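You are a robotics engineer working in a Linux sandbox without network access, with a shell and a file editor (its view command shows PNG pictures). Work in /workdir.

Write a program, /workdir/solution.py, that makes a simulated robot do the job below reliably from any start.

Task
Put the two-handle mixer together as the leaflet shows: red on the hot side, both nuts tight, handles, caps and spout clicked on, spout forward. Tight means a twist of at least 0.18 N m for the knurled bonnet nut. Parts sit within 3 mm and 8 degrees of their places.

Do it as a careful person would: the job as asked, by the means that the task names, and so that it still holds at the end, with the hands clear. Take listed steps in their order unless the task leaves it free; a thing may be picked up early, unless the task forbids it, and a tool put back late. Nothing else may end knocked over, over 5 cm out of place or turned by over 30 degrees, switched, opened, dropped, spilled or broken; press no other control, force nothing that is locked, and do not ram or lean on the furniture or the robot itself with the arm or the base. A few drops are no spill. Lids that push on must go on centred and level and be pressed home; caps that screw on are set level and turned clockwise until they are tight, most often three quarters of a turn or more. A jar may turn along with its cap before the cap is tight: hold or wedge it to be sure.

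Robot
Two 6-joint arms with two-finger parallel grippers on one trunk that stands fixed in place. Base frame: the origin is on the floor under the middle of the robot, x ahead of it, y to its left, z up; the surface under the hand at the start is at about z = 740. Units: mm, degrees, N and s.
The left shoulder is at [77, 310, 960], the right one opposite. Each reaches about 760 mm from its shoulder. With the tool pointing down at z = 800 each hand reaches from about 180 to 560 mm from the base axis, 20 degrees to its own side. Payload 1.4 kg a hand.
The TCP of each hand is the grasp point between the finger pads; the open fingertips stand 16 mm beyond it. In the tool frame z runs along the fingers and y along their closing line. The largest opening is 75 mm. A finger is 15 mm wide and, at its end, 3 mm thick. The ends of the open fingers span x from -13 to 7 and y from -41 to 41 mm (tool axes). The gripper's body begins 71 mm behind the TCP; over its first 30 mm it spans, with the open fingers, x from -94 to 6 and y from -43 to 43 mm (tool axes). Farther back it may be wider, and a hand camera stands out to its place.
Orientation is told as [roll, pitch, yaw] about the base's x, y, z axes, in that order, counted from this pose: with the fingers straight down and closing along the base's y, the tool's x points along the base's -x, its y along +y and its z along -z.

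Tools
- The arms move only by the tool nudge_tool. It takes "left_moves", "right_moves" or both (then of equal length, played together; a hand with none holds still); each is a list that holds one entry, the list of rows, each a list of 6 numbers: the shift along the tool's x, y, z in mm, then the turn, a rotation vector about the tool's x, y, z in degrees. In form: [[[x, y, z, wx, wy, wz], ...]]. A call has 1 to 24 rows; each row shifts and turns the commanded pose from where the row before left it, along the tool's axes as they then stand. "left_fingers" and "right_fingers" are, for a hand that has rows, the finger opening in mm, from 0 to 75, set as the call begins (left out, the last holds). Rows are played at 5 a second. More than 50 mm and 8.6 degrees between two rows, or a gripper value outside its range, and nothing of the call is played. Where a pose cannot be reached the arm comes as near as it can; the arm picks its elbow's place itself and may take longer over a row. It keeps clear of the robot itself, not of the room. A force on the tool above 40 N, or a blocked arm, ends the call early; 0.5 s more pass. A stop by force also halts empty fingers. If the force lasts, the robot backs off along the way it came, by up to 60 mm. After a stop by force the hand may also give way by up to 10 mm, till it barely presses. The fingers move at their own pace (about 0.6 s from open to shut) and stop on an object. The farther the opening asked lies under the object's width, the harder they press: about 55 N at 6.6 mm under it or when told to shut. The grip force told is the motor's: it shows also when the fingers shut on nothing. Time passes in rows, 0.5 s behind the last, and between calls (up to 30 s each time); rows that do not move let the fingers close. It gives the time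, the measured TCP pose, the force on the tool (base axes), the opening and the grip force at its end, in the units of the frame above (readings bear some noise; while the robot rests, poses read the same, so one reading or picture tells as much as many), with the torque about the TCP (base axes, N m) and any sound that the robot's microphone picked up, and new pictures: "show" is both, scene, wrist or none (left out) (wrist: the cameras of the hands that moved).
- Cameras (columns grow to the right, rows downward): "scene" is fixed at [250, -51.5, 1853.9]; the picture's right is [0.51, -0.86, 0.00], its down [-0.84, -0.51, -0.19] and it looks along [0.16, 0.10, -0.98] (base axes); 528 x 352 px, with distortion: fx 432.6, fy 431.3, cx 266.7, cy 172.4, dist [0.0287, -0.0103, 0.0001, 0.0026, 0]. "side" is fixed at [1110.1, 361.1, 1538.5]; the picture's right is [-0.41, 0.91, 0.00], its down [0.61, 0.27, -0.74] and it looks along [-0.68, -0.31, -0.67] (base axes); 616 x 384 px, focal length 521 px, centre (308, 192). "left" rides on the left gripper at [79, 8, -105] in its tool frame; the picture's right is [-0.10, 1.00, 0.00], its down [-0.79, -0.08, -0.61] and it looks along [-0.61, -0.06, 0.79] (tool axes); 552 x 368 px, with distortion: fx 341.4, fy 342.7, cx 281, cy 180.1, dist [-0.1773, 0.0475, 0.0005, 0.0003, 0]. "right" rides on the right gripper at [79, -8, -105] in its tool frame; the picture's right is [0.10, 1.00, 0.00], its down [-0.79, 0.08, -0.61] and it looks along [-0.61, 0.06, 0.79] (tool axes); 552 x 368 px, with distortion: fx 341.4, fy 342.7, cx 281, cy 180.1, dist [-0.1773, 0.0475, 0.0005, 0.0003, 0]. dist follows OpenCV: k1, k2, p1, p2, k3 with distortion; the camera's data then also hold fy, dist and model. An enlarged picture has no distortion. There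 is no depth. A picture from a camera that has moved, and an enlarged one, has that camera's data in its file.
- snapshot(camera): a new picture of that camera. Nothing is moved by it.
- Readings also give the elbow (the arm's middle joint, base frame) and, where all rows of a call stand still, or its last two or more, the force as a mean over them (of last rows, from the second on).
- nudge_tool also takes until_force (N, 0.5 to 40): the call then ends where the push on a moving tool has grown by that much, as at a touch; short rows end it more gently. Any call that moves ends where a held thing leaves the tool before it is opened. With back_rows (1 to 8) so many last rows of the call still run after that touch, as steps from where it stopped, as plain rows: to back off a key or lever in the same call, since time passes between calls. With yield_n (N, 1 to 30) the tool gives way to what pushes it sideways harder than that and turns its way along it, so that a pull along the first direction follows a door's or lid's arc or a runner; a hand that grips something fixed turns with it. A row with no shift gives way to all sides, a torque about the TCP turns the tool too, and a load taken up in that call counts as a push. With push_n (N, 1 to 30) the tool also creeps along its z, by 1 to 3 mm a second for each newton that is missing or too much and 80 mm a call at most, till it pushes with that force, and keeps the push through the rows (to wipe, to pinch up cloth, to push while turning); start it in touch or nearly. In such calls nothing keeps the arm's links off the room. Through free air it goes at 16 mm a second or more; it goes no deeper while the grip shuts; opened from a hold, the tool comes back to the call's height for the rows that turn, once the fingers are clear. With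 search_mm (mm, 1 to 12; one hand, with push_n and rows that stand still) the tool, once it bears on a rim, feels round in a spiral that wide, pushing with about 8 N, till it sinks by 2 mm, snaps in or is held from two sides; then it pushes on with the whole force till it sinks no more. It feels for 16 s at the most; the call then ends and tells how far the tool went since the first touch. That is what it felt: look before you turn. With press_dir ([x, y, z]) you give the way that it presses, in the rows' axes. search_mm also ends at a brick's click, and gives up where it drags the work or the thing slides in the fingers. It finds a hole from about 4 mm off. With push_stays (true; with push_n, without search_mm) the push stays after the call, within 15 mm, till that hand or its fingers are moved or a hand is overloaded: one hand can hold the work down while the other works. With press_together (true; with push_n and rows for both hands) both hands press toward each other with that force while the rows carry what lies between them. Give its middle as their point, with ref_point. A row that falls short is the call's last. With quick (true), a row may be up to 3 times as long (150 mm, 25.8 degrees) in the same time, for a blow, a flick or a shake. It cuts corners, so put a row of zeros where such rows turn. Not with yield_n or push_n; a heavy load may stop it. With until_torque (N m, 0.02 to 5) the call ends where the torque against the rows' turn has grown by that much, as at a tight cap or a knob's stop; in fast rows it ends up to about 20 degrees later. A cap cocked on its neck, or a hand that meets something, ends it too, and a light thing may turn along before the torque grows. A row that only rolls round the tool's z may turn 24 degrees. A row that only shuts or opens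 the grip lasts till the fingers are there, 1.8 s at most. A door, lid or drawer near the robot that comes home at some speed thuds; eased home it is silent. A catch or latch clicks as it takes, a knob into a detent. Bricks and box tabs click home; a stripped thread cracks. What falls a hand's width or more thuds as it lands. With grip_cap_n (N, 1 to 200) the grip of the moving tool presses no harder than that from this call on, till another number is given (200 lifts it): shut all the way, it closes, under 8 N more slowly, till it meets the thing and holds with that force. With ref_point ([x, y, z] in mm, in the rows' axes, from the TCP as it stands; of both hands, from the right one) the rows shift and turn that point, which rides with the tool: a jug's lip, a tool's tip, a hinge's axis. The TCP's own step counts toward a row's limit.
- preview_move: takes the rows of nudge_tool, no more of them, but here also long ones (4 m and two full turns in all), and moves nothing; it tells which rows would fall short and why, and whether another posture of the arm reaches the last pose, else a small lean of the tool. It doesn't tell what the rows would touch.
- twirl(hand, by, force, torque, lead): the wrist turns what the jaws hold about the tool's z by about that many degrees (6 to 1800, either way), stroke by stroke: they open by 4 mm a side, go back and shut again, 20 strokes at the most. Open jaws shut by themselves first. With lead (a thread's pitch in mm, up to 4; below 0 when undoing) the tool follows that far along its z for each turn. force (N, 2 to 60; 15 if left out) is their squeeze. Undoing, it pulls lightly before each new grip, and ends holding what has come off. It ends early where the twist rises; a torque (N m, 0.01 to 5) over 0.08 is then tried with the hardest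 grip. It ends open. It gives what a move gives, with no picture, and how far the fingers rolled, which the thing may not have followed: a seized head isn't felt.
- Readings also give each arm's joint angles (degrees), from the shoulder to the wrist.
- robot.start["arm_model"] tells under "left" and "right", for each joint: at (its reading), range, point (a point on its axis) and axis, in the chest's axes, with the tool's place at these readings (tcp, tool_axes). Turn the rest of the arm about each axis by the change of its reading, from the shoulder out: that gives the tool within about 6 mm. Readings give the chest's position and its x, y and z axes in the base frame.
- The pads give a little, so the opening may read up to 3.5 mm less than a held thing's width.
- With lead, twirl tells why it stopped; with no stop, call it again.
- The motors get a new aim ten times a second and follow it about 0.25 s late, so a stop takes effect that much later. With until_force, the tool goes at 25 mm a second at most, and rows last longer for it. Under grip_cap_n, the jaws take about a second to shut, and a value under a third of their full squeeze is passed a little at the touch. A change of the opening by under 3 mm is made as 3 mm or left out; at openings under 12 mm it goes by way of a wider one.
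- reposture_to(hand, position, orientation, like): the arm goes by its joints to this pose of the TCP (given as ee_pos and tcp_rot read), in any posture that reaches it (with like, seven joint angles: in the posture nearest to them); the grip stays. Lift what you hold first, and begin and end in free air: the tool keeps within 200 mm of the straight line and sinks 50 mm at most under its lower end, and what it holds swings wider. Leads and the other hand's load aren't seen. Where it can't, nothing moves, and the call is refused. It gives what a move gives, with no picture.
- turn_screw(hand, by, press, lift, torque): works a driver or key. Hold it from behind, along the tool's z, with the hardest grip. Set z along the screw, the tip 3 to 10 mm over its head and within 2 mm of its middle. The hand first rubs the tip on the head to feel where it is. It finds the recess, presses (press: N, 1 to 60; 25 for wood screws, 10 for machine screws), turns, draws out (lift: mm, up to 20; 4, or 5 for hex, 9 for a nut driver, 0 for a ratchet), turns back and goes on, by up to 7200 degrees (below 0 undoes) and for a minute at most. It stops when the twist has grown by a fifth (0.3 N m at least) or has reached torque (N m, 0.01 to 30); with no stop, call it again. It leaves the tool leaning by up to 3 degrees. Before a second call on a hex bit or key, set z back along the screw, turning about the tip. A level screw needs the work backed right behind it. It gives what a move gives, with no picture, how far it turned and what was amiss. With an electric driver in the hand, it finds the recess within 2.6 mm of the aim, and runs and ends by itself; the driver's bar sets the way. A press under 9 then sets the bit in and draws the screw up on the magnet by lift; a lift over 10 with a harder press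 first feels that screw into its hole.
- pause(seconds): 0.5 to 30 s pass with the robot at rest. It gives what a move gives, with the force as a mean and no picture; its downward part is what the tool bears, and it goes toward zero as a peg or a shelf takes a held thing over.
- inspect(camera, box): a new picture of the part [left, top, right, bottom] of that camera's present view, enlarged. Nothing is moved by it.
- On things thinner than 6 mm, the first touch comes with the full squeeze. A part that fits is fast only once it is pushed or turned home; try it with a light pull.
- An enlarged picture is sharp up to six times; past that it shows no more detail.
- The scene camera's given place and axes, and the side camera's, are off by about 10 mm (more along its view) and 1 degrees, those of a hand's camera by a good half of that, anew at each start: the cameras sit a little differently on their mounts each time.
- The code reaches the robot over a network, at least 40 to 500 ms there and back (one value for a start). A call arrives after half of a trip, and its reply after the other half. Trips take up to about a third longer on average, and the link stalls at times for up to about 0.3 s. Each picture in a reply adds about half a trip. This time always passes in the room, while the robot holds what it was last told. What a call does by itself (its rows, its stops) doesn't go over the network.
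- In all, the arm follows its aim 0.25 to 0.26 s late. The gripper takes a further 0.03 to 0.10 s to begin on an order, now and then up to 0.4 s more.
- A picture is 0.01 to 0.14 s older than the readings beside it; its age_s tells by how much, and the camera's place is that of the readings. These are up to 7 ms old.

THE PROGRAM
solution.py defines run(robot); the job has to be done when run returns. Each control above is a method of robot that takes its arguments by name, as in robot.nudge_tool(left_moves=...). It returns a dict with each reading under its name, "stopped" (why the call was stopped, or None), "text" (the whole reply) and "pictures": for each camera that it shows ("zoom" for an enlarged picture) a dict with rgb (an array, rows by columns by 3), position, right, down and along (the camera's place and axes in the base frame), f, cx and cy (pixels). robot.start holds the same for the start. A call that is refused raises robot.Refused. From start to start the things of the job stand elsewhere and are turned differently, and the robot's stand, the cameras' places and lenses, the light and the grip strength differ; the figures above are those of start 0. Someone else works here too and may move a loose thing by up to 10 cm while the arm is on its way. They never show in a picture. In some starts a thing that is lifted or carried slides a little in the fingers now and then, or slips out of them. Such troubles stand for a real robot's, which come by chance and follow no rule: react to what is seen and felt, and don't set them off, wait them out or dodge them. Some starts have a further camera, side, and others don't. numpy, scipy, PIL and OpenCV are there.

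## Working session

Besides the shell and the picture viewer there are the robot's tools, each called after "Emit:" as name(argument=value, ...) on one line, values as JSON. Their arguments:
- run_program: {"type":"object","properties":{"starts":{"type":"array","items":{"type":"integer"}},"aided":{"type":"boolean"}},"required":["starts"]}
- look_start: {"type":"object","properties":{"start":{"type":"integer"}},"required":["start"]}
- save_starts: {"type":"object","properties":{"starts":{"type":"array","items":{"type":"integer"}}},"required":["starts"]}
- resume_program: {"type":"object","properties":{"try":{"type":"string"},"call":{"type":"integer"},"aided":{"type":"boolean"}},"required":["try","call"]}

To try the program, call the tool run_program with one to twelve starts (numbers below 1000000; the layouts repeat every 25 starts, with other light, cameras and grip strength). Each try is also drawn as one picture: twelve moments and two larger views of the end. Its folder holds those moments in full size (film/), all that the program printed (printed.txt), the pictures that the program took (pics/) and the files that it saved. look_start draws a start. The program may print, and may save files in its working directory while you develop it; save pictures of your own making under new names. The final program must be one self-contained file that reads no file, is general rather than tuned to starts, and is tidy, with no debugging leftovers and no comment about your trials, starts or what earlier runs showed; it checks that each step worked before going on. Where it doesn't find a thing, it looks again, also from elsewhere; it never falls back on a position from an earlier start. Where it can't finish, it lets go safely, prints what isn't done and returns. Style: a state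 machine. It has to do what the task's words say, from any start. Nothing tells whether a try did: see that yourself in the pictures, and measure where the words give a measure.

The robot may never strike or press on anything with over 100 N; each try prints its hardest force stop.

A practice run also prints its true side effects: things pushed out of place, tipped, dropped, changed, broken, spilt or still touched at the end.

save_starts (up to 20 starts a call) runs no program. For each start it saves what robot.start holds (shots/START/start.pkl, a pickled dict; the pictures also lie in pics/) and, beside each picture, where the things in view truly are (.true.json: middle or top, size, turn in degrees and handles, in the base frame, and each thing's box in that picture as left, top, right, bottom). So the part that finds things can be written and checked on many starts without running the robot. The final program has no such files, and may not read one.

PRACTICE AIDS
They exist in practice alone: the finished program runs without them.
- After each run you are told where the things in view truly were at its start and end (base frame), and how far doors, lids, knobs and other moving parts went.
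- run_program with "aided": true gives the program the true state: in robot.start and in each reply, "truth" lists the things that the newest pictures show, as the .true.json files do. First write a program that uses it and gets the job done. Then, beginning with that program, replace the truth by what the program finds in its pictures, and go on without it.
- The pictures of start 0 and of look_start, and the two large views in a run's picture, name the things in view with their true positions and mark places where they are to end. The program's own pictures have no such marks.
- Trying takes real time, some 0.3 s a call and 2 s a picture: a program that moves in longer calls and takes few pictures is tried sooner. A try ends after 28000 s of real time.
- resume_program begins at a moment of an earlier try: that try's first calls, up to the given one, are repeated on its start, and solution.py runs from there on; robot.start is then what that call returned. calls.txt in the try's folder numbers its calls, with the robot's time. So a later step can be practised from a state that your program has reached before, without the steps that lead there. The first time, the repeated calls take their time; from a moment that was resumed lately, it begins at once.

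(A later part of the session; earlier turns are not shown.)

```bash
cd /workdir; cat src/i_parts.py
```

```text
# ---------------------------------------------------------------- taking parts and setting them down


@dataclass
class Kind:
    tips: tuple         # how high up the part the fingertips hold it, the usual height first,
    waist: float        # and how high when it has fallen over
    width: float        # its width there
    squeeze: float
    lean: float         # the lean of the hand that suits it
    lift: float         # the rise that frees it from its holder
    entry: float        # its foot's height over the table where it meets its partner,
    rest: float         # where the hand can lower it to,
    home: float         # and where it is in place
    partner: str = ""   # the part that it goes onto, if not the body
    fastening: str = ""


KINDS = {
    "seat": Kind((5.5, 7.5), 7, 16.2, 8, 5, 15, 86, 81, 52),
    "cartridge": Kind((35,), 38, 11.4, 200, 25, 35, 86, 62, 62),
    "nut": Kind((6, 10), 10, 32.4, 55, 0, 15, 124, 83, 78, "cartridge", "screw"),
    "bell": Kind((30, 38), 28, 45, 30, 15, 15, 124, 52, 52, "cartridge"),
    "handle": Kind((12, 22), 20, 43.4, 200, 10, 15, 124, 109, 108, "cartridge", "press"),
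    "cap": Kind((10, 12), 11, 22, 200, 5, 15, 139, 133, 132.5, "handle", "press"),
    "spout": Kind((52,), 60, 16.4, 200, 25, 50, 76.5, 53, 52, "", "press"),
    "rod": Kind((87,), 91, 13.6, 30, 25, 50, 73, 52, 52),
}
LONG = ("cartridge", "spout", "rod")          # these go in with the hand at a slant, too
LOW_LEANS = np.linspace(-37, 45, 11)          # the leans at which the fingertips can reach the table
DETOUR = -65                                  # what a grasp is worth if the part must be set down and taken anew
SLIDING = np.array([0.2, 4, 4, 8, 1.5, 3])    # how a part can slide between the pads


@dataclass
class Grasp:
    arm: Arm
    yaw: float
    lean: float
    tip: float
    gap: float
    direct: bool    # whether the part can be put in as it is then held


class Handler:
    """Takes a part, however it lies, and sets it down again."""

    def __init__(self, surveyor, name):
        self.surveyor, self.bench, self.name, self.kind = surveyor, surveyor.bench, name, KINDS[kind_of(name)]
        self.grasp, self.arm, self.axes, self.slack = None, None, np.eye(3), 0.0
        self.tried = []

    @property
    def part(self):
        return self.bench.things.get(self.name)

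    @property
    def held(self):
        return self.kind.width - 4.5 < self.arm.gap < self.kind.width + 2.5 + self.slack

    @property
    def carrying(self):
        return bool(self.part) and self.arm is not None and self.part.parent is self.arm

    def sliding(self, sigmas):
        return about(self.grasp.tip * UP, sigmas, self.axes)

    def hold(self, T, yaw, lean, tip):
        """The hand's pose for the part at T. A leaning hand goes a little farther, for its pads narrow toward their ends."""
        if tilt(T) < UPRIGHT:
            return shift(*rot((0, 0, yaw)) @ (0.1 * max(lean - 20, 0), 0, 3 * math.sin(math.radians(lean)) - 1)) @ grasp_pose(T, tip, yaw, lean)
        if tilt(T) < 180 - UPRIGHT:
            yaw += wrap(2 * (bearing(T[:3, 2]) - yaw)) / 2
        hand = grasp_pose(T, tip, yaw, lean) @ shift(z=np.clip(self.kind.width / 5, 2.5, 8))
        sunk = apply(T, self.part.shape.skin)[:, 2].min() + 1 - apply(hand, FINGER[0])[:, 2].min()
        return shift(z=max(sunk, 0)) @ hand

    def cornered(self, T):
        """The tray in whose corner a seat stands so deep that no finger gets in beside it, or None."""
        trays = [self.bench.things[colour] for colour in SOCKETS.keys() & self.bench.things.keys() if kind_of(self.name) == "seat"]
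        return next((tray for tray in trays if np.abs(np.abs((inverse(tray.T) @ T)[:2, 3]) - (98, 108)).max() < 10), None)

    def ways_round(self, arm, T):
        """The yaws, leans, heights and spare openings at which fingers can close on the part at T."""
        yaws, tray = 15 * round(arm.facing(T[:3, 3]) / 15) + np.arange(-90, 91, 15), self.cornered(T)
        if tilt(T) > UPRIGHT:
            return yaws if tilt(T) > 180 - UPRIGHT else bearing(T[:3, 2]) + np.array([0, 180]), LOW_LEANS, [self.kind.waist], (24, 15)
        if tray:    # across the corner, both fingertips ride on the rim
            outward = tray.T[:2, :2] @ np.sign((inverse(tray.T) @ T)[:2, 3])
            return [bearing(outward), bearing(-outward)], range(0, 51, 5), [5.7], [12]
        return [bearing(T[:3, 1])] if self.name == "spout" else yaws, range(0, 51, 5), self.kind.tips, (22, 14, 8)

    def steadiest(self, grip):
        """The lean at which the part, held by grip, is best set down, and how far it is then from resting."""
        goal = RESTS[kind_of(self.name)][0]
        return min((round(abs(tilt(pose(aim(0, lean), (0, 0, 0)) @ inverse(grip)) - goal)), abs(lean), lean)
                   for lean in np.arange(LOW_LEANS[0], LOW_LEANS[-1] + 1, 2))[::2]

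    def placing(self, arm, grip):
        """What a grip is worth for what the part is taken for."""
        raise NotImplementedError

    def choose_grasp(self):
        """The grasp that suits both the taking and what follows: putting the part in, or first setting it down."""
        bench, kind, T = self.bench, self.kind, self.part.T
        standing, options, best = tilt(T) < UPRIGHT, [], (-np.inf, None)
        ignore = (self.part, standing and self.cornered(T))
        for arm in bench.arms.values():
            yaws, leans, tips, spares = self.ways_round(arm, T)
            for lean, tip in itertools.product(leans, tips):
                after = None
                for yaw in yaws:
                    hold = self.hold(T, yaw, lean, tip)
                    room = min(arm.room(each) for each in (hold, shift(z=kind.lift) @ hold, hold @ shift(z=-45)))
                    if room < 8:
                        continue
                    if after is None or not standing:
                        grip = inverse(T) @ hold
                        after = self.placing(arm, grip), DETOUR - self.steadiest(grip)[0]
                    alike = sum(old.arm is arm and old.tip == tip and abs(wrap(old.yaw - yaw)) < 20 for old in self.tried)
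                    worth = max(after) + 0.2 * min(room, 25) - 0.05 * abs(wrap(yaw - arm.facing(T[:3, 3]))) - 4 * alike**2
                    off = abs(lean - kind.lean)
                    worth -= 0.25 * off + 0.02 * max(off - 15, 0) ** 2 + 8 * (tip != tips[0]) if standing else 0.15 * abs(lean)
                    options += [(worth + 0.25 * spare, Grasp(arm, yaw, lean, tip, min(kind.width + spare, 75), after[0] > after[1]))
                                for spare in spares]
        for worth, grasp in sorted(options, key=lambda option: -option[0]):
            if worth > best[0]:
                hold, gap = self.hold(T, grasp.yaw, grasp.lean, grasp.tip), grasp.gap
                stages = [(30, gap), (12, gap), (0, gap), (0, (gap + kind.width) / 2), (0, kind.width)]
                clear = min(bench.clearance(grasp.arm, [hold @ shift(z=-back)], opening, ignore, False)[0] for back, opening in stages)
                if self.name == "spout" and not standing:
                    clear = min(clear, 3 + hand_shape(round(kind.width + 3), grasp.arm.side).distance(apply(inverse(hold), self.part.skin)).min())
                worth += 2 * min(clear - 7, 0) + 8 * min(clear - 2.5, 0) + 30 * min(clear, 0)
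                if worth > best[0]:
                    best = worth, grasp
                    dbg('   option', round(worth), grasp.arm.name, round(grasp.yaw), grasp.lean, grasp.tip, grasp.gap, grasp.direct, round(clear, 1))
        if not best[1]:
            raise Trouble(f"the {self.name} is out of reach")
        return best[1]

    def grip(self, grasp):
        part, kind, arm = self.part, self.kind, grasp.arm
        self.grasp, self.arm, self.slack = grasp, arm, 5.0 * (tilt(part.T) > UPRIGHT)
        self.tried.append(grasp)
        self.bench.close_in(arm, part, lambda: self.hold(part.T, grasp.yaw, grasp.lean, grasp.tip), grasp.gap)
        arm.stay(7, fingers=0, grip_cap_n=kind.squeeze)
        dbg('shut', arm.gap, arm.value('gripper_force'))
        if not self.held or arm.gap > kind.width + 0.9 + self.slack:
            raise Trouble(f"the fingers did not close cleanly on the {self.name}")
        # Shutting has centred the part and squared it to the pads.
        T = inverse(arm.T) @ part.T
        spin = bearing(-T[1, :3])
        self.axes = rot((0, 0, 90 * round(spin / 90) if self.name == "spout" else 0))
        R = T[:3, :3] @ rot((0, 0, spin))
        R = rot(np.degrees(np.cross(R[:, 0], (0, -1, 0)))) @ R @ self.axes.T
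        middle = apply(T, grasp.tip * UP) * (1, 0, 1)
        part.put(arm, pose(R, middle - grasp.tip * R[:, 2]), self.sliding([0.2, 1.2, 1.2, 3, 0.7, 2]))

    def lift(self, height):
        """Draws the part straight up."""
        arm, start, point = self.arm, self.arm.T, self.part.local[:3, 3]
        for rise in np.linspace(0, height, 4)[1:]:
            stopped = arm.move(shift(z=rise) @ start, step=4)["stopped"]
            dbg('lift', rise, arm.miss(shift(z=rise) @ start, point), arm.value('contact_force'))
            if stopped or not self.held:
                self.part.hand_over(None, np.zeros(6))
                raise Trouble(f"the {self.name} does not come along")
            if tilt(self.part.T) < UPRIGHT:
                arm.trim(shift(z=rise) @ start, point, 0.5)

    def slanting(self, T):
        """The hand's pose that takes a lying part from as near its top as the table allows."""
        return self.hold(T, bearing(T[:3, 2]) + 180, LOW_LEANS[-1], self.kind.waist)

    def free_spot(self):
        """The hand's pose that stands the part, as upright as can be, where there is room to take it anew."""
        bench, arm, part = self.bench, self.arm, self.part
        lean, options, best = self.steadiest(inverse(part.local))[1], [], (-np.inf, None)
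        T = pose(aim(0, lean), (0, 0, 0)) @ part.local
        lies = tilt(T) > 60
        takers = [each for each in bench.arms.values() if lies and self.placing(each, inverse(T) @ self.slanting(T)) > DETOUR + 20]
        for x, y, aside in itertools.product(range(230, 481, 25), range(-400, 401, 25), range(-90, 91, 30)):
            T = pose(aim(arm.facing((x, y)) + aside, lean), (x, y, TABLE + 15))
            if arm.room(T) > 15:
                away = length(T[:2, 3] - arm.linkage.foot[:2])
                options.append((-0.02 * length(T[:3, 3] - arm.T[:3, 3]) - 0.04 * abs(away - 330) + 0.1 * abs(aside), T))
        for worth, T in sorted(options, key=lambda option: -option[0]):
            skin = apply(T @ part.local, part.shape.skin)
            ground = self.surveyor.footing(skin.mean(0)[:2], 0)[0]
            T = shift(z=ground - skin[:, 2].min()) @ T
            poses = [T, T @ shift(z=-25)] + [self.slanting(T @ part.local)] * lies
            worth -= 60 * (lies and all(each.room(poses[-1] @ shift(z=-40)) < 15 for each in takers or bench.arms.values()))
            if worth > best[0] and ground < TABLE + 10 and arm.room(T) > 10:
                clear = min(bench.clearance(arm, poses, 75, floor=False).min(), bench.clearance(arm, [T], floor=False, load=part)[0])
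                if clear > 5 and worth + 2 * (clear - 30) > best[0]:
                    best = worth + 2 * (clear - 30), T
        if best[1] is None:
            raise Trouble(f"there is no room to set the {self.name} down")
        dbg('spot', best[1][:3, 3].round(), 'lean', lean, 'worth', best[0], 'tilt', tilt(best[1] @ part.local))
        return best[1]

    def set_down(self):
        bench, arm, part = self.bench, self.arm, self.part
        bench.park(bench.other(arm))
        T = self.free_spot()
        bench.travel(arm, shift(z=30) @ T, rest=2)
        for height in (8, -1):
            arm.move(shift(z=height) @ T, step=4, rest=1)
            arm.settle(shift(z=height) @ T, TIP, 3, 1.5, 3)
        arm.stay(5, fingers=self.kind.width + 20)
        part.hand_over(None, np.zeros(6))
        back = arm.T @ shift(z=-25)
        arm.move(back, back, shift(z=40) @ back, step=6)


# ---------------------------------------------------------------- putting parts in

PROBES = [(0, 0), (0, 0), (0, 1.3), (0, -1.3), (1.2, 0), (-1.2, 0), (0, 2.6), (0, -2.6)]


class Fitter(Handler):
    """One part on its way into the mixer."""

    def __init__(self, surveyor, name):
        super().__init__(surveyor, name)
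        side, things = name.split()[0], self.bench.things
        self.site = WELLS.get(side, GUIDE if name == "rod" else (0, 0))
        self.body, self.partner = things["body"], things[f"{side} {self.kind.partner}"] if self.kind.partner else None
        self.watchers, self.turn, self.fast = [], 0.0, not self.kind.fastening
        self.empty_well = surveyor.brightness(self.site) if kind_of(name) == "seat" else 0

    def target(self, height, turn=0.0):
        """The part's pose on the axis that it goes onto."""
        if self.partner:
            return self.partner.T @ flat(0, 0, height - KINDS[self.kind.partner].home, turn)
        return self.body.T @ flat(*self.site, height, turn)

    def hand_at(self, height, aside=(0, 0)):
        return self.target(height, self.turn) @ shift(*aside) @ inverse(self.part.local)

    @property
    def height(self):
        return (inverse(self.target(0)) @ self.part.T)[2, 3]

    def sits(self, top, across, degrees):
        """Whether the part stands on its axis, no higher than top."""
        T = inverse(self.body.T @ shift(*self.site)) @ self.part.T
        return self.kind.home - 4 < T[2, 3] < top and length(T[:2, 3]) < across and tilt(T) < degrees

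    @property
    def askew(self):
        return self.name == "spout" and abs(bearing((inverse(self.body.T) @ self.part.T)[:3, 0])) > 6

    @property
    def snapped(self):
        """Whether the part was heard to snap on, and not to pop off since."""
        return self.bench.link.heard.rfind("snap") > self.bench.link.heard.rfind("pop")

    @property
    def in_place(self):
        return self.fast and not self.askew and self.sits(self.kind.home + 2.5, 2.5, 6)

    def sunk(self):
        """Whether the part is a seat that has gone into its well, which the black rubber darkens."""
        return self.empty_well > 0 and self.surveyor.brightness(self.site) < 0.75 * self.empty_well

    def best_turn(self, arm, grip):
        """What it is worth, and how the part is best turned, to put it in when held by grip."""
        kind, best = self.kind, (-np.inf, 0.0)
        around = [thing for thing in self.bench.things.values() if thing is self.part or thing is self.body
                  or thing.parent is self.body and length(thing.local[:2, 3] - self.site) < 10]
        options = []
        for turn in (0, -44, 44, -51, 51, -58, 58) if self.name == "spout" else range(-180, 180, 10):
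            holds = [self.target(height, turn) @ grip for height in (kind.entry + 15, kind.rest)]
            twisted = abs(wrap(bearing(holds[0][:3, 1]) - 90 - arm.facing(holds[0][:3, 3])))
            room = min(arm.room(T) for T in holds) if twisted < 100 and holds[0][2, 2] < -0.5 else 0
            if room > 8:
                options.append((0.2 * min(room, 30) - 0.05 * twisted - 20 * (self.name == "spout" and turn != 0), turn, holds))
        for worth, turn, holds in sorted(options, key=lambda option: -option[0]):
            if worth > best[0]:
                clear = self.bench.clearance(arm, holds, kind.width + 8, around).min()
                best = max(best, (worth + 2 * min(clear - 8, 0) + 20 * min(clear, 0), turn))
        return best

    def placing(self, arm, grip):
        suits = kind_of(self.name) in LONG or tilt(self.part.T) < UPRIGHT and 180 - tilt(grip) < (28 if kind_of(self.name) == "seat" else 55)
        return self.best_turn(arm, grip)[0] if suits else -np.inf

    def fetch(self):
        on_site = self.sits(self.kind.entry, 10, UPRIGHT)
        self.grip(self.choose_grasp())
        self.lift(self.kind.entry + 10 - self.height if on_site else self.kind.lift)

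    def take_up(self):
        """Takes hold of a part that has already gone in, to finish it."""
        self.grip(self.choose_grasp())
        self.watchers, self.bench.link.heard = [self.arm], ""
        self.turn = 0.0 if self.name == "spout" else bearing((inverse(self.target(0)) @ self.part.T)[:3, 0])
        self.arm.move(self.hand_at(self.height), step=4, turn=4, rest=2)

    def look(self):
        """Learns from close pictures how the part lies in the fingers and where it has to go."""
        bench, kind = self.bench, self.kind
        site = apply(self.target(0), np.r_[circle(18, kind.entry - 25), circle(18, kind.entry)])
        pictures = [arm.camera.close_up(np.r_[self.part.skin, site]) for arm in self.watchers]
        placed = sum(bench.see(pictures, thing) for thing in (self.body, self.partner) if thing)
        seen = any(bench.see(pictures, self.part, self.sliding(SLIDING * more), 0.22) for more in (1, 2.5))
        if not (seen and placed and self.held):
            raise Trouble(f"the {self.name} is not to be seen over its place")

    def offer(self):
        """Carries the part to just above its place, where the free hand's camera watches from the side."""
        bench, arm, above = self.bench, self.arm, self.kind.entry + 15
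        self.turn = self.best_turn(arm, inverse(self.part.local))[1]
        bench.travel(arm, self.hand_at(above), rest=1)
        way_in = apply(self.target(self.kind.entry), np.outer((0, 5, 10, 20, 40), UP))
        side_view = bench.watch(bench.other(arm), way_in, (self.part, self.body, self.partner), range(-120, -34, 5), (40, 30, 20))
        if not bench.see([arm.camera.picture()] + ([side_view] if side_view else []), self.body, self.body.slid(8)):
            raise Trouble("the body is not where it was")
        self.watchers = [arm] + ([bench.other(arm)] if side_view else [])
        self.look()

    def lower(self, aside):
        """Lets the part down till it rests on something."""
        arm, kind, height = self.arm, self.kind, self.height
        while height > self.height - 9 and height > kind.rest - 14 and not self.snapped:
            height -= 6 if kind.rest + 6 < self.height < kind.entry - 6 else 3
            stopped = arm.move(self.hand_at(height, aside), step=3)["stopped"]
            dbg('lower %.1f' % height, (inverse(self.target(0, self.turn)) @ self.part.T)[:3, 3].round(1), arm.value('contact_force'))
            if stopped or not self.held:
                raise Trouble(f"the {self.name} was stopped or lost on its way in")
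            there, foot = self.hand_at(self.height, aside), self.part.local[:3, 3]
            if self.height > height + 5 and length(arm.miss(there, foot)) > 3:
                return
            if self.height < height + 6:
                arm.trim(there, foot, 0.4)

    def insert(self):
        arm, kind, above = self.arm, self.kind, self.kind.entry + 4
        self.bench.link.heard = ""
        for aside in PROBES:
            arm.move(self.hand_at(above, aside), step=4, rest=1)
            self.bench.link.wait()
            self.look()
            arm.move(self.hand_at(above, aside), step=4, rest=1)
            arm.settle(self.hand_at(above, aside), self.part.local[:3, 3], 0.45)
            lag = arm.lag.copy()
            self.lower(aside)
            if self.height < kind.rest + min(3, 0.6 * (kind.entry - kind.rest)) or self.snapped:
                return
            above, arm.lag = self.height + 6, lag
        raise Trouble(f"the {self.name} does not go in")

    def press(self):
        """Pushes straight down, harder and harder, till the part snaps on."""
        arm, point = self.arm, self.part.T[:3, 3]
        T, arm.lag = arm.T, np.zeros(6)
        for force in range(8, 54, 3):
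            if self.snapped or arm.value("contact_force")[2] > 37:
                break
            stopped = arm.move(T, push=np.array([0, 0, -force, 0, 0, 0]), point=point, step=4, rest=1)["stopped"]
            dbg('press', force, arm.miss(T, TIP), arm.value('contact_force'))
            if stopped or self.carrying and not self.held:
                break
        arm.move(arm.T, step=6)    # the fingers may have slid: going back to T would pull the part off
        return self.snapped

    def press_harder(self):
        """Presses again; on a cap, which gives the pads little hold, with the shut fingertips from above."""
        if kind_of(self.name) == "cap":
            arm, T = self.arm, grasp_pose(self.target(self.kind.rest), 16, bearing(self.arm.T[:3, 1]) - 90, 0)
            self.let_go(self.kind.width + 8)
            arm.move(shift(z=8) @ T, step=5, rest=1)
            arm.settle(shift(z=8) @ T, TIP, 1.0)
            arm.stay(4, fingers=0)
            arm.move(T, step=3, rest=1)
        return self.press()

    def screw(self):
        """Runs the nut down in half turns of the upright hand, and pulls it tight."""
        arm, kind = self.arm, self.kind
        facing, turned = arm.facing(self.target(0)[:3, 3]), 0.0

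        def hand(yaw, low=0.0):
            return grasp_pose(self.target(max(kind.rest - turned * 1.5 / 360, kind.home) - low), kind.tips[0], yaw, 0)

        def arc(first, last, low=0.0):
            return [arm.command_for(hand(yaw, low)) for yaw in np.linspace(first, last, int(abs(last - first) / 8.2) + 2)[1:]]

        def yaw_now():
            return facing + wrap(bearing(arm.T[:3, 1]) - 90 - facing)

        self.let_go(52)
        arm.move(hand(yaw_now()), step=6)
        arm.drive(arc(yaw_now(), facing - 50) + arc(facing - 50, facing - 80))
        free = [arm.value("wrist_torque")[2]]    # what the wrist reads when it turns that way against nothing
        dbg('free', free)
        for _ in range(12):
            arm.drive(arc(yaw_now(), facing + 88))
            arm.settle(hand(facing + 88), TIP, 1.0, 1.5, 4)
            arm.stay(5, fingers=0, grip_cap_n=kind.squeeze)
            if not self.held:
                raise Trouble(f"the fingers missed the {self.name}")
            first, tight = yaw_now(), False
            arm.move(hand(first, 3))
            stopped = arm.drive(arc(facing + 88, facing - 80, 3), until_torque=0.2)["stopped"]
            dbg('stroke', round(first - yaw_now()), arm.value("wrist_torque")[2], arm.miss(hand(yaw_now()), TIP), arm.gap)
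            if stopped:
                yaw = yaw_now()
                for extra in np.arange(4, 25, 2.0):
                    arm.move(hand(yaw - extra, 2), rest=1)
                    dbg('extra', extra, round(yaw - yaw_now(), 1), arm.value("wrist_torque")[2])
                    tight = arm.value("wrist_torque")[2] - np.median(free) > 0.28
                    if tight or yaw_now() < facing - 100:
                        break
            else:
                free.append(arm.value("wrist_torque")[2])
            turned += first - yaw_now()
            arm.move(hand(yaw_now()))
            arm.stay(3, fingers=52)
            if tight:
                dbg('tight', turned)
                return True
            arm.move(hand(yaw_now()), step=6)
        return False

    def fasten(self):
        if not self.fast:
            self.fast = self.screw() if self.kind.fastening == "screw" else self.press() or self.press_harder()
        if not self.fast:
            raise Trouble(f"the {self.name} does not get fast")

    def mount(self):
        self.part.put(self.body, inverse(self.body.T) @ self.target(self.kind.home, self.turn), [0.3, 0.3, 0.3, 0.5, 0.5, 0.5])

    def let_go(self, gap):
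        if self.carrying:
            self.arm.move(self.arm.T, step=4)
            self.arm.stay(4, fingers=gap)
            self.mount()

    def inspect(self):
        """Lets go, backs off, and looks whether the part is in its place."""
        bench, arm, part = self.bench, self.arm, self.part
        self.let_go(self.kind.width + 14)
        back = arm.T @ shift(z=-10)
        picture = arm.camera.picture(arm.move(back, back, shift(z=40) @ back, step=8, rest=3, show="wrist"))
        bench.see([picture], self.body, self.body.slid(8))
        if kind_of(self.name) == "seat":
            return self.sunk()
        if self.kind.fastening == "press":
            self.fast = self.snapped
        part.loosen([0.2, 0.2, 3, 1, 1, 4])
        pictures = [watcher.camera.close_up(part.skin, 45) for watcher in self.watchers]
        bench.see(pictures, self.body)
        seen = bench.see(pictures, part, np.array([2, 2, 8, 5, 5, 10]))
        dbg('INSPECT', self.name, seen, untwist(inverse(self.body.T @ flat(*self.site, self.kind.home)) @ part.T))
        return seen and self.in_place
```

```bash
cd /workdir; cat src/j_job.py; cat dev/rel.sh; cat dev/b.sh; cat dev/chk.py
```

```text
# ---------------------------------------------------------------- the job

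VIEWS = [(0, 10, 300), (-40, 10, 260), (35, 30, 260), (-25, 30, 230), (40, 5, 250), (0, 0, 240)]


class Job:
    """The state machine: each state does one thing, checks it, and gives the next state."""

    def __init__(self, robot):
        self.robot, self.bench = robot, Bench(robot)
        self.surveyor, self.todo, self.tries = Surveyor(self.bench), list(STEPS), Counter()
        self.fitter, self.studied, self.last_seen = None, None, np.r_[WORKPLACE, TABLE]

    def run(self, state):
        while state:
            try:
                state = state()
            except (Trouble, self.robot.Refused) as trouble:
                print(f"Trouble: {trouble}.")
                state = self.recover
        print("Not done: " + ", ".join(self.todo) + "." if self.todo else "The mixer is put together.")

    def worn_out(self, what, limit):
        """Counts one more try of something in the present step."""
        self.tries[what] += 1
        return self.tries[what] > limit

    @property
    def carrying(self):
        return bool(self.fitter) and self.fitter.carrying

    def begin(self):
        for arm in self.bench.arms.values():
            self.bench.see_fingers(arm, arm.camera.first)
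        return self.survey

    def survey(self):
        if not self.todo:
            self.bench.park_both()
            return None
        self.surveyor.survey(self.todo[1:] if self.carrying else self.todo)
        hauler = Hauler(self.bench)
        if not self.carrying and (self.studied is None or hauler.ready and length(hauler.place - self.studied) > 80):
            return self.study
        if not hauler.ready:
            return self.haul
        if self.carrying:
            return self.offer
        self.fitter = self.fitter or Fitter(self.surveyor, self.todo[0])
        return self.search if self.todo[0] in self.surveyor.doubtful else self.fetch

    def study(self):
        """Both hands look at the body from several sides, which shows the arms' errors."""
        bench, body = self.bench, self.bench.things["body"]
        for arm in bench.arms.values():
            bench.park(bench.other(arm))
            for yaw, lean, distance in VIEWS if self.studied is None else VIEWS[1:4]:
                choices = [(yaw * arm.side, more, distance) for more in range(lean, 50, 8)]
                picture = bench.view(arm, apply(body.T, 50 * UP), choices, 75)
                if picture:
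                    bench.see([picture], body, body.slid(5))
        self.studied = Hauler(bench).place
        return self.survey

    def haul(self):
        hauler = Hauler(self.bench)
        if self.worn_out("haul", 10):
            return self.give_up
        if hauler.place[0] > 365:
            hauler.draw_near()
        else:
            hauler.square_up()
        return self.survey

    def search(self):
        """Finds the part when it is not where it stood: moved, fallen, or already in the mixer."""
        fitter, kind = self.fitter, self.fitter.kind
        if fitter.sunk():
            return self.advance
        on_site = [fitter.target(height, fitter.turn) for height in np.linspace(kind.home, kind.entry, 8)]
        if not Searcher(self.surveyor, fitter.name, self.last_seen).find(on_site):
            if self.worn_out("search", 1):
                return self.give_up
            raise Trouble(f"the {fitter.name} is not to be seen")
        self.bench.park_both()
        if fitter.in_place:
            return self.advance
        return self.take_up if kind.fastening and fitter.sits(kind.rest + 3, 3.5, 8) else self.fetch

    def fetch(self):
        bench, fitter = self.bench, self.fitter
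        if fitter.name not in self.surveyor.doubtful:
            bench.see([bench.scene.close_up(fitter.part.skin)], fitter.part, fitter.part.slid(3))
        self.surveyor.doubtful.add(fitter.name)
        self.tries["offer"], fitter.fast = 0, not fitter.kind.fastening
        fitter.fetch()
        return self.offer if fitter.grasp.direct else self.set_down

    def set_down(self):
        """Stands the part on the table, to take it anew with a better grasp."""
        if self.worn_out("set down", 8):
            return self.give_up
        self.fitter.set_down()
        self.last_seen = self.fitter.part.T[:3, 3]
        return self.survey

    def offer(self):
        if not self.fitter.grasp.direct or self.worn_out("offer", 2 + 2 * (kind_of(self.fitter.name) in LONG)):
            return self.set_down
        self.fitter.offer()
        return self.insert

    def insert(self):
        self.fitter.insert()
        return self.check if self.fitter.askew else self.fasten

    def take_up(self):
        self.fitter.take_up()
        return self.fasten

    def fasten(self):
        self.fitter.fasten()
        return self.check

    def check(self):
        if not self.fitter.inspect():
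            raise Trouble(f"the {self.fitter.name} is not seen to be in its place")
        return self.advance

    def advance(self):
        """Notes the part as done."""
        if kind_of(self.fitter.name) == "seat":
            self.bench.things.pop(self.fitter.name, None)
        elif self.fitter.part.parent is None:
            self.fitter.mount()
        self.surveyor.before.pop(self.todo.pop(0), None)
        self.fitter, self.tries = None, Counter()
        return self.survey

    def recover(self):
        """Gets both hands into free air, keeping a part that is still held."""
        bench, fitter = self.bench, self.fitter
        if self.worn_out("trouble", 9):
            return self.give_up
        if fitter and fitter.part:
            self.last_seen = fitter.part.T[:3, 3]
            if fitter.carrying and not fitter.held:
                del bench.things[fitter.name]
        for arm in bench.arms.values():
            if bench.carried(arm):
                fitter.lift(max(fitter.kind.entry + 15 - fitter.height, 10) if fitter.sits(np.inf, 20, 45) else 20)
            else:
                bench.withdraw(arm)
        return self.survey

    def give_up(self):
        """Puts down what is held and takes the hands away, as far as that can be done."""
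        bench = self.bench
        actions = [self.fitter.set_down] if self.carrying and self.fitter.held else []
        for action in actions + [partial(bench.withdraw, arm) for arm in bench.arms.values()] + [bench.park_both]:
            with suppress(Trouble, self.robot.Refused):
                action()
        return None


def run(robot):
    job = Job(robot)
    job.run(job.begin)
#!/bin/bash
# dev/rel.sh [out]  -> release build
cd /workdir; out=${1:-solution.py}; cat src/*.py | grep -v '^ *dbg(' > $out
python3 -c "import ast;ast.parse(open('$out').read())"; grep -n "dbg\|open(" $out; python3 -m pyflakes $out 2>/dev/null; wc -l $out
#!/bin/bash
# dev/b.sh [experiment.py] [run call]   -> development build
cd /workdir; cat src/*.py dev/tail.py > solution.py
[ -n "$1" ] && [ "$1" != "-" ] && cat "$1" >> solution.py
if [ -n "$2" ]; then python3 - "$2" "$3" >> solution.py <<'P'
import sys,base64,zlib
print('CALL0=%s\nCKPT=%r'%(sys.argv[2],base64.b64encode(zlib.compress(open(f'/workdir/runs/{sys.argv[1]}/ck{sys.argv[2]}.pkl','rb').read())).decode()))
P
fi
python3 -c "import ast;ast.parse(open('/workdir/solution.py').read())"
import sys,glob,re,pickle,numpy as np
for d in sorted(glob.glob('/workdir/runs/%s_*'%sys.argv[1])):
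    txt=open(d+'/log.txt').read().split('\n');cur='';snaps=[];tq=[];wells=[];free=[];other=[]
    for i,l in enumerate(txt):
        m=re.search(r"== \w+ \['([^']*)'",l)
        if m: cur=m.group(1)
        h=re.search(r'heard: ([^|]*)',l)
        if h: (snaps if 'snap' in h.group(1) else other).append(cur.replace('hot ','h').replace('cold ','c')[:4]+('' if 'snap' in h.group(1) else ':'+h.group(1).strip()))
        if ' well ' in l: wells.append(round(float(l.split()[-1])))
        if ' free ' in l: free=[float(re.findall(r'-?\d+\.\d+',l)[-1])]
        if ' stroke ' in l: last=float(l.split()[3]);free.append(last)
        if ' extra ' in l: ex=float(l.split()[-1])
        if ' tight ' in l: tq.append('%.2f(free %.2f, %d deg)'%(ex,np.median(free[:-1]),float(l.split()[-1])))
    print(d.split('_')[-1],'snaps',snaps,'wells',wells,'torque',tq,other,re.findall(r'mem=(\d+)',' '.join(txt))[-1:])
```

```bash
cd /workdir; cat src/f_bench.py src/e_arm.py
```

```text
# ---------------------------------------------------------------- the bench: looking and finding ways


class Trouble(Exception):
    """A step that did not work."""


TIP = np.array([0, 0, 16.0])
FIXTURES = (Shape().hull(box((700, -450, TABLE), (900, 450, TABLE + 260)))     # the leaflet,
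            .hull(box((-100, -430, TABLE), (160, 430, 855)))                   # the robot's beam
            .hull(box((-100, -350, TABLE), (100, 350, 1000))))                 # and what stands on it


class Bench:
    """The arms, the things on the table, and how to look at them and move between them."""

    def __init__(self, robot):
        self.link, self.belief = Link(robot), Belief()
        self.arms = {name: Arm(self.link, self.belief, name) for name in SIDES}
        self.scene = Camera(self.link, self.belief, "scene", None, [10, 10, 15, 1, 1, 1])
        self.things = {}

    # looking

    def note(self, name, shape, T, sigmas, camera):
        """Enters a thing where a camera shows it: as sure as sigmas against that camera, and no surer in the room."""
        if name not in self.things:
            self.things[name] = Thing(self.belief, name, shape, T, np.zeros(6))
        thing, seen = self.things[name], inverse(camera.T) @ T
        thing.put(None, T, about((0, 0, 0), [100, 100, *sigmas[2:]], T[:3, :3].T))
        sight, weight = unit(inverse(seen)[:3, 3]), np.zeros((6, 6))
        weight[:3, :3] = (np.eye(3) - np.outer(sight, sight)) / sigmas[0] ** 2
        self.belief.update(camera, thing, Fit(seen, weight, np.zeros(6), 1.0), np.zeros((6, 6)))
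        return thing

    def blockers(self, picture, thing, T):
        """The things that may stand between a picture's camera and a thing."""
        back, found = inverse(picture.camera.T), []
        middle, radius = thing.shape.ball
        middle = apply(T, middle)
        for other in self.things.values():
            place = back @ other.T
            centre, size = other.shape.ball
            centre = apply(place, centre)
            along = np.clip(centre @ middle / (middle @ middle), 0, 1)
            if other is not thing and length(centre - along * middle) < size + radius:
                found.append((other.shape, place))
        return found + [(finger_shape(round(arm.gap, 1)), back @ arm.T) for arm in self.arms.values()]

    def fit(self, picture, thing, least):
        """Fits a thing to a picture and learns from it. Gives the fit's score, or 0 if it is poor or far-fetched."""
        T, spread = self.belief.spread(picture.camera, thing)
        fit = locate(picture, thing.shape, T, 1.5 * spread + 0.09 * np.eye(6), self.blockers(picture, thing, T))
        doubt = fit.doubt(thing.shape, picture)
        if fit.score < least or self.belief.surprise(picture.camera, thing, fit, doubt) > 22:
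            return 0.0
        self.belief.update(picture.camera, thing, fit, doubt)
        return fit.score

    def see(self, pictures, thing, loose=None, least=0.3):
        """Learns a thing's pose from pictures, and gives their mean score. With loose, it may have moved by so much."""
        before = self.belief.save()
        best = np.mean([self.fit(picture, thing, least) for picture in pictures]), self.belief.save()
        wanted = best[0] + 0.07 / len(pictures)
        for first in range(len(pictures) if loose is not None and wanted < 0.62 else 0):
            self.belief.restore(before)
            thing.loosen(loose)
            score = np.mean([self.fit(picture, thing, least) for picture in pictures[first:] + pictures[:first]])
            if score > wanted:
                best, wanted = (score, self.belief.save()), score
        self.belief.restore(best[1])
        return best[0]

    def see_fingers(self, arm, picture):
        T, spread = self.belief.spread(arm.camera, arm)
        fit = locate(picture, finger_shape(arm.gap), T, spread + np.eye(6) * 0.05)
        if fit.score > 0.45:
            self.belief.update(arm.camera, arm, fit, np.eye(6) * 0.08**2)
        return fit.score > 0.45

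    # finding ways

    def clearance(self, arm, poses, gap=None, ignore=(), floor=True, load=None):
        """For each pose, how near the hand, and what it carries, would come to anything (30 at most)."""
        hand = hand_shape(round(arm.gap if gap is None else gap), arm.side)
        corners = np.concatenate(hand.faces)
        if load is not None:
            corners = np.r_[corners, apply(load.local, load.shape.skin[::3])]
        low, high = corners.min(0) - 30, corners.max(0) + 30
        points = [thing.skin for thing in self.things.values() if thing not in ignore and thing.parent is not arm]
        if self.other(arm) not in ignore:
            points.append(apply(self.other(arm).T, hand_shape(75, -arm.side).skin[::3]))
        points = np.concatenate(points)
        least = []
        for T in poses:
            near, placed = apply(inverse(T), points), apply(T, corners)
            near = near[((near > low) & (near < high)).all(1)]
            gaps = [hand.distance(near), FIXTURES.distance(placed), placed[:, 2] - TABLE if floor else [], [30]]
            if load is not None:
                near = apply(inverse(load.local), near)
                middle, radius = load.shape.ball
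                gaps.append(load.shape.distance(near[length(near - middle) < radius + 30]))
            least.append(np.concatenate(gaps).min())
        return np.array(least)

    def carried(self, arm):
        return next((thing for thing in self.things.values() if thing.parent is arm), None)

    def route(self, arm, goal, gap=None):
        """The corners of a clear way to the goal that stays within reach, or None."""
        start, load, best = arm.T, self.carried(arm), (-np.inf, None)

        def raised(T, height):
            T = shift(z=max(height - T[2, 3], 0)) @ T
            for _ in range(30):
                if arm.room(T) > 8:
                    break
                T = shift(*(5 * unit(arm.linkage.foot[:2] - T[:2, 3]))) @ T
            return T

        ends = self.clearance(arm, [start, goal], gap, load=load)
        low = min(start[2, 3], goal[2, 3])
        for rise in (0, 25, 50, 80, 110, 150, 190, 230):
            first, last = (raised(T, low + rise) if rise and T[2, 3] < low + rise else T for T in (start, goal))
            corners = [first] * 2 * (first is not start) + arm.swing(first, last) + [last, goal] * (last is not goal)
            way = [T for a, b in zip([start] + corners, corners) for T in between(a, b, 10, 6)]
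            from_ends = np.array([[length(untwist(inverse(T) @ end)) for end in (start, goal)] for T in way])
            wanted = np.minimum(18, (ends - 1 + 0.25 * from_ends).min(1))
            reach = min(arm.room(T) for T in way[::2]) - min(4, arm.room(start) - 1)
            worth = min((self.clearance(arm, way, gap, load=load) - wanted).min(), 5 * reach)
            if worth > best[0]:
                best = worth, corners
            if worth >= 0:
                break
        return best[1] if best[0] > -10 else None

    def travel(self, arm, goal, fingers=None, **options):
        if arm.adrift and self.clearance(arm, [arm.T], load=self.carried(arm))[0] > 15:
            arm.anchor()
        arm.lag = np.zeros(6)
        corners = self.route(arm, goal, max(arm.gap, fingers or 0))
        if not corners:
            raise Trouble(f"the {arm.name} hand finds no clear way")
        reply = arm.move(*corners, fingers=fingers, **options)
        if reply["stopped"]:
            raise Trouble(f"the {arm.name} hand was stopped on its way")
        return reply

    def park(self, arm):
        home = pose(aim(20 * arm.side, 0), (240, 450 * arm.side, TABLE + 235))
        if length(arm.T[:3, 3] - home[:3, 3]) > 45:
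            self.travel(arm, home, step=40)

    def park_both(self):
        for arm in sorted(self.arms.values(), key=lambda arm: -arm.T[2, 3]):
            self.park(arm)

    def other(self, arm):
        return next(other for other in self.arms.values() if other is not arm)

    def watch(self, arm, points, ignore, yaws, leans):
        """Sets a free hand's camera to see some points past the things round them, from its own side; gives the picture."""
        target, choices = points.mean(0), []
        around = [(thing.shape, inverse(thing.T)) for thing in self.things.values() if thing not in ignore]
        sight = unit(self.other(arm).camera.T[:3, 3] - target)
        for yaw in np.array(yaws) * arm.side:
            for lean in leans:
                eye = apply(self.viewpoint(arm, target, yaw, lean, 400), arm.camera.local[:3, 3])
                hidden = sum(shape.hides(apply(back, points), apply(back, eye), -inset).mean() for shape, back in around for inset in (1, 6))
                cost = 30 * hidden + 10 * (unit(eye - target) @ sight) ** 2 + 0.1 * abs(yaw + 70 * arm.side) + 0.2 * abs(lean - leans[0])
                choices.append((cost, (yaw - arm.facing(target), lean, 400)))
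        return self.view(arm, target, [choice for _, choice in sorted(choices)], 75)

    def viewpoint(self, arm, target, yaw, lean, distance, upward=0.17):
        """The hand's pose from which its camera sees a point clear of the fingers, so far up from the picture's middle."""
        R, mount = aim(yaw, lean), arm.camera.local
        return pose(R, target - R @ apply(mount, distance * unit(np.array([0, -upward, 1]))))

    def view(self, arm, target, choices, fingers=None):
        """Goes to the first free viewpoint of the choices, whose yaws count from the arm's own; gives its picture."""
        for yaw, *others in choices:
            T = self.viewpoint(arm, target, arm.facing(target) + yaw, *others)
            if arm.room(T) > 12 and self.clearance(arm, [T], fingers)[0] > 25 and self.route(arm, T, fingers):
                return arm.camera.picture(self.travel(arm, T, fingers, step=35, rest=3, show="wrist"))
        return None

    def close_in(self, arm, thing, hold, gap):
        """Brings the open fingers round a thing; hold() gives their pose from what is known of it."""
        reply = self.travel(arm, hold() @ shift(z=-45), gap, rest=3, show="wrist")
        for back in (32, 14, 0):
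            if back and not self.see([arm.camera.picture(reply)], thing, thing.slid(8)):
                raise Trouble(f"the {thing.name} is not where it was")
            T, reply = hold() @ shift(z=-back), None
            if arm.move(T, step=6, rest=1)["stopped"] or length(arm.settle(T, TIP, 1.3 + back / 20, 1.5 + back / 10, 4)) > 6:
                raise Trouble(f"the fingers do not get round the {thing.name}")

    def withdraw(self, arm):
        """Opens a hand a little and takes it straight out of whatever it is near."""
        if self.clearance(arm, [arm.T])[0] < 15:
            arm.lag = np.zeros(6)
            arm.move(arm.T, step=6, rest=3, fingers=arm.gap + 12)
            back = arm.T @ shift(z=-15)
            arm.move(back, back, shift(z=30) @ back, step=8)

# ---------------------------------------------------------------- the robot


class Link:
    """Calls the robot and keeps its latest readings."""

    def __init__(self, robot):
        self.robot, self.readings, self.arms, self.heard = robot, dict(robot.start), [], ""

    def __call__(self, tool, **arguments):
        reply = getattr(self.robot, tool)(**arguments)
        self.readings.update(reply)
        self.heard += f" {reply['heard']}" if reply.get("heard") else ""
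        for arm in self.arms:
            arm.read()
        return reply

    def wait(self):
        """Waits till both arms have come to rest."""
        for _ in range(4):
            before = [arm.reading[:3, 3] for arm in self.arms]
            self("pause", seconds=0.5)
            if all(length(arm.reading[:3, 3] - place) < 0.35 for arm, place in zip(self.arms, before)):
                return


class Camera(Frame):
    def __init__(self, link, belief, name, arm, sigmas):
        data = link.readings["pictures"][name]
        U, _, V = np.linalg.svd(np.c_[data["right"], data["down"], data["along"]])
        T = pose(U @ V, data["position"])
        super().__init__(belief, arm, T if arm is None else inverse(arm.reading) @ T, sigmas)
        self.link, self.name, self.first = link, name, Picture(data, self)

    def picture(self, reply=None):
        """The picture that came with a reply, or else a new one."""
        if not reply or self.name not in reply.get("pictures", {}):
            reply = self.link("snapshot", camera=self.name)
        return Picture(reply["pictures"][self.name], self)

    def enlarged(self, corner, size):
        corner = np.clip(corner, 0, self.first.size - size)
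        reply = self.link("inspect", camera=self.name, box=[int(v) for v in (*corner, *(corner + size))])
        return Picture(reply["pictures"]["zoom"], self)

    def close_up(self, points, margin=12):
        """An enlarged picture of what lies round some points of the room."""
        pixels, whole = self.first.project(apply(inverse(self.T), points)), self.first.size
        size = whole * np.clip(((np.ptp(pixels, axis=0) + 2 * margin) / whole).max(), 0.17, 0.9)
        return self.enlarged((pixels.min(0) + pixels.max(0) - size) / 2, size)


class Arm:
    """An arm that is told true poses; the belief turns them into what its motors must read."""

    SAG = np.array([0, 0.05, 0.18, 0.45, 1.1, 0])         # degrees for each N m
    PLAY = np.array([0.04, 0.06, 0.08, 0.2, 0.2, 0.3])

    def __init__(self, link, belief, name):
        self.link, self.belief, self.name, self.side = link, belief, name, SIDES[name]
        self.linkage = Linkage(self.side, link.readings["chest position"][2])
        self.offsets = belief.add([1, 1, 1, 2, 2, 3])
        self.sag = belief.add([0, 0.04, 0.1, 0.25, 0.4, 0])
        self.stand = belief.add([8, 8, 6])
        self.play = belief.add(self.PLAY)
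        self.joints, self.lag, self.adrift = None, np.zeros(6), False
        self.read()
        self.command = self.reading
        self.camera = Camera(link, belief, name, self, [5.5, 5.5, 5.5, 0.4, 0.4, 0.4])
        link.arms.append(self)

    def value(self, key):
        return np.array(self.link.readings[f"{self.name}_{key}"], float)

    def read(self):
        self.reading = pose(Rotation.from_euler("xyz", self.value("tcp_rot"), degrees=True).as_matrix() @ DOWN, self.value("ee_pos"))
        joints = self.linkage.solve(self.reading)[0]
        if self.joints is not None:
            self.belief.fade(self.play, np.exp(-np.abs(joints - self.joints).max() / 25) * np.ones(6), self.PLAY)
        self.joints, self.load = joints, self.linkage.weight(joints)
        self.gap = float(self.value("finger_gap"))

    def bend(self, state, load):
        return state[self.offsets] + state[self.play] + (self.SAG + state[self.sag]) * load

    def at(self, state):
        return shift(*state[self.stand]) @ self.linkage.forward(self.joints + self.bend(state, self.load))[0]

    def depends(self):
        return {*self.offsets, *self.sag[1:5], *self.stand, *self.play}

    @property
    def T(self):
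        return self.at(self.belief.mean)

    def joints_for(self, T):
        joints = self.linkage.solve(shift(*-self.belief.mean[self.stand]) @ T)[0]
        return joints - self.bend(self.belief.mean, self.linkage.weight(joints))

    def room(self, T):
        """By how much a true pose stays within reach."""
        joints, room = self.linkage.solve(shift(*-self.belief.mean[self.stand]) @ T)
        joints = joints - self.belief.mean[self.offsets]
        return min(room, (joints - Linkage.LOW).min(), (Linkage.HIGH - joints).min())

    def facing(self, place):
        return bearing(np.asarray(place)[:2] - self.linkage.foot[:2])

    def command_for(self, T, push=None, point=None):
        """The command under which the hand stays at T while it exerts push (force, torque) at point."""
        joints = self.joints_for(T) + self.lag
        if push is not None:
            torques = self.linkage.jacobian(joints, T[:3, 3] if point is None else point) @ push
            joints = joints + torques * (1 / Linkage.STIFFNESS + self.SAG)
        return self.linkage.forward(joints)[0]

    def drive(self, commands, fingers=None, show=None, **options):
        """Plays commands, one a row. Gives the last reply; its "stopped" tells of any early end."""
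        for first in range(0, len(commands), 24):
            chunk = commands[first:first + 24]
            rows = [untwist(inverse(a) @ b).round(4).tolist() for a, b in zip([self.command] + chunk, chunk)]
            arguments = {f"{self.name}_moves": [rows], **options}
            if fingers is not None:
                arguments[f"{self.name}_fingers"] = float(np.clip(fingers, 0, 75))
            if show and first + 24 >= len(commands):
                arguments["show"] = show
            reply = self.link("nudge_tool", **arguments)
            self.command = chunk[-1]
            if not reply["stopped"] and "out of reach" in reply["text"]:
                reply["stopped"] = "out of reach"
            if reply["stopped"]:
                self.command, self.lag, self.adrift = self.reading, np.zeros(6), True
                break
        return reply

    def anchor(self):
        """Rows count from the commanded pose, which a stop leaves only roughly known. This sets it anew, in free air."""
        self.command, self.adrift = self.reading, False
        self.link("reposture_to", hand=self.name, position=self.value("ee_pos").tolist(),
                  orientation=self.value("tcp_rot").tolist(), like=self.value("joint angles").tolist())

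    def swing(self, A, B):
        """Some poses on the way from A to B along which all joints turn evenly, and so stay inside their limits."""
        stand = shift(*self.belief.mean[self.stand])
        a, b = (self.linkage.solve(inverse(stand) @ T)[0] for T in (A, B))
        return [stand @ self.linkage.forward(joints)[0] for joints in np.linspace(a, b, int(np.abs(b - a).max() / 20) + 2)[1:-1]] + [B]

    def move(self, *targets, step=25, turn=8, rest=0, push=None, point=None, **options):
        """Goes straight from pose to pose; a pose given twice is not cut short."""
        commands = [self.command]
        for T in targets:
            commands += between(commands[-1], self.command_for(T, push, point), step, turn)
        return self.drive(commands[1:] + [commands[-1]] * rest, **options)

    def stay(self, rows=3, **options):
        return self.drive([self.command] * rows, **options)

    def miss(self, T, point=(0, 0, 0)):
        """How far a point of the hand lies from where the pose T would put it."""
        return apply(self.T, point) - apply(T, point)

    def trim(self, T, point, gain):
        """Works off a small sideways miss with the wrist, which sticks less than the big joints."""
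        levers = 1000 * self.linkage.jacobian(self.joints, apply(self.reading, point))[3:5, :2]
        self.lag[3:5] -= gain * np.degrees(np.linalg.solve(levers.T, self.miss(T, point)[:2])).clip(-0.8, 0.8)

    def settle(self, T, point, across=0.5, upright=1.5, tries=8):
        """Works against the joints' friction till a point of the hand is where the pose T puts it."""
        for count in range(tries + 1):
            miss = self.miss(T, point)
            if length(miss[:2]) < across and abs(miss[2]) < upright or count == tries:
                dbg('settle', count, miss.round(1), self.lag.round(1))
                return miss
            if length(miss[:2]) < 3 and abs(miss[2]) < upright:
                self.trim(T, point, 0.9)
            else:
                self.lag = np.clip(self.lag + 0.7 * (self.joints_for(T) - self.joints), -2.5, 2.5)
            self.move(T, step=3, rest=1)
```

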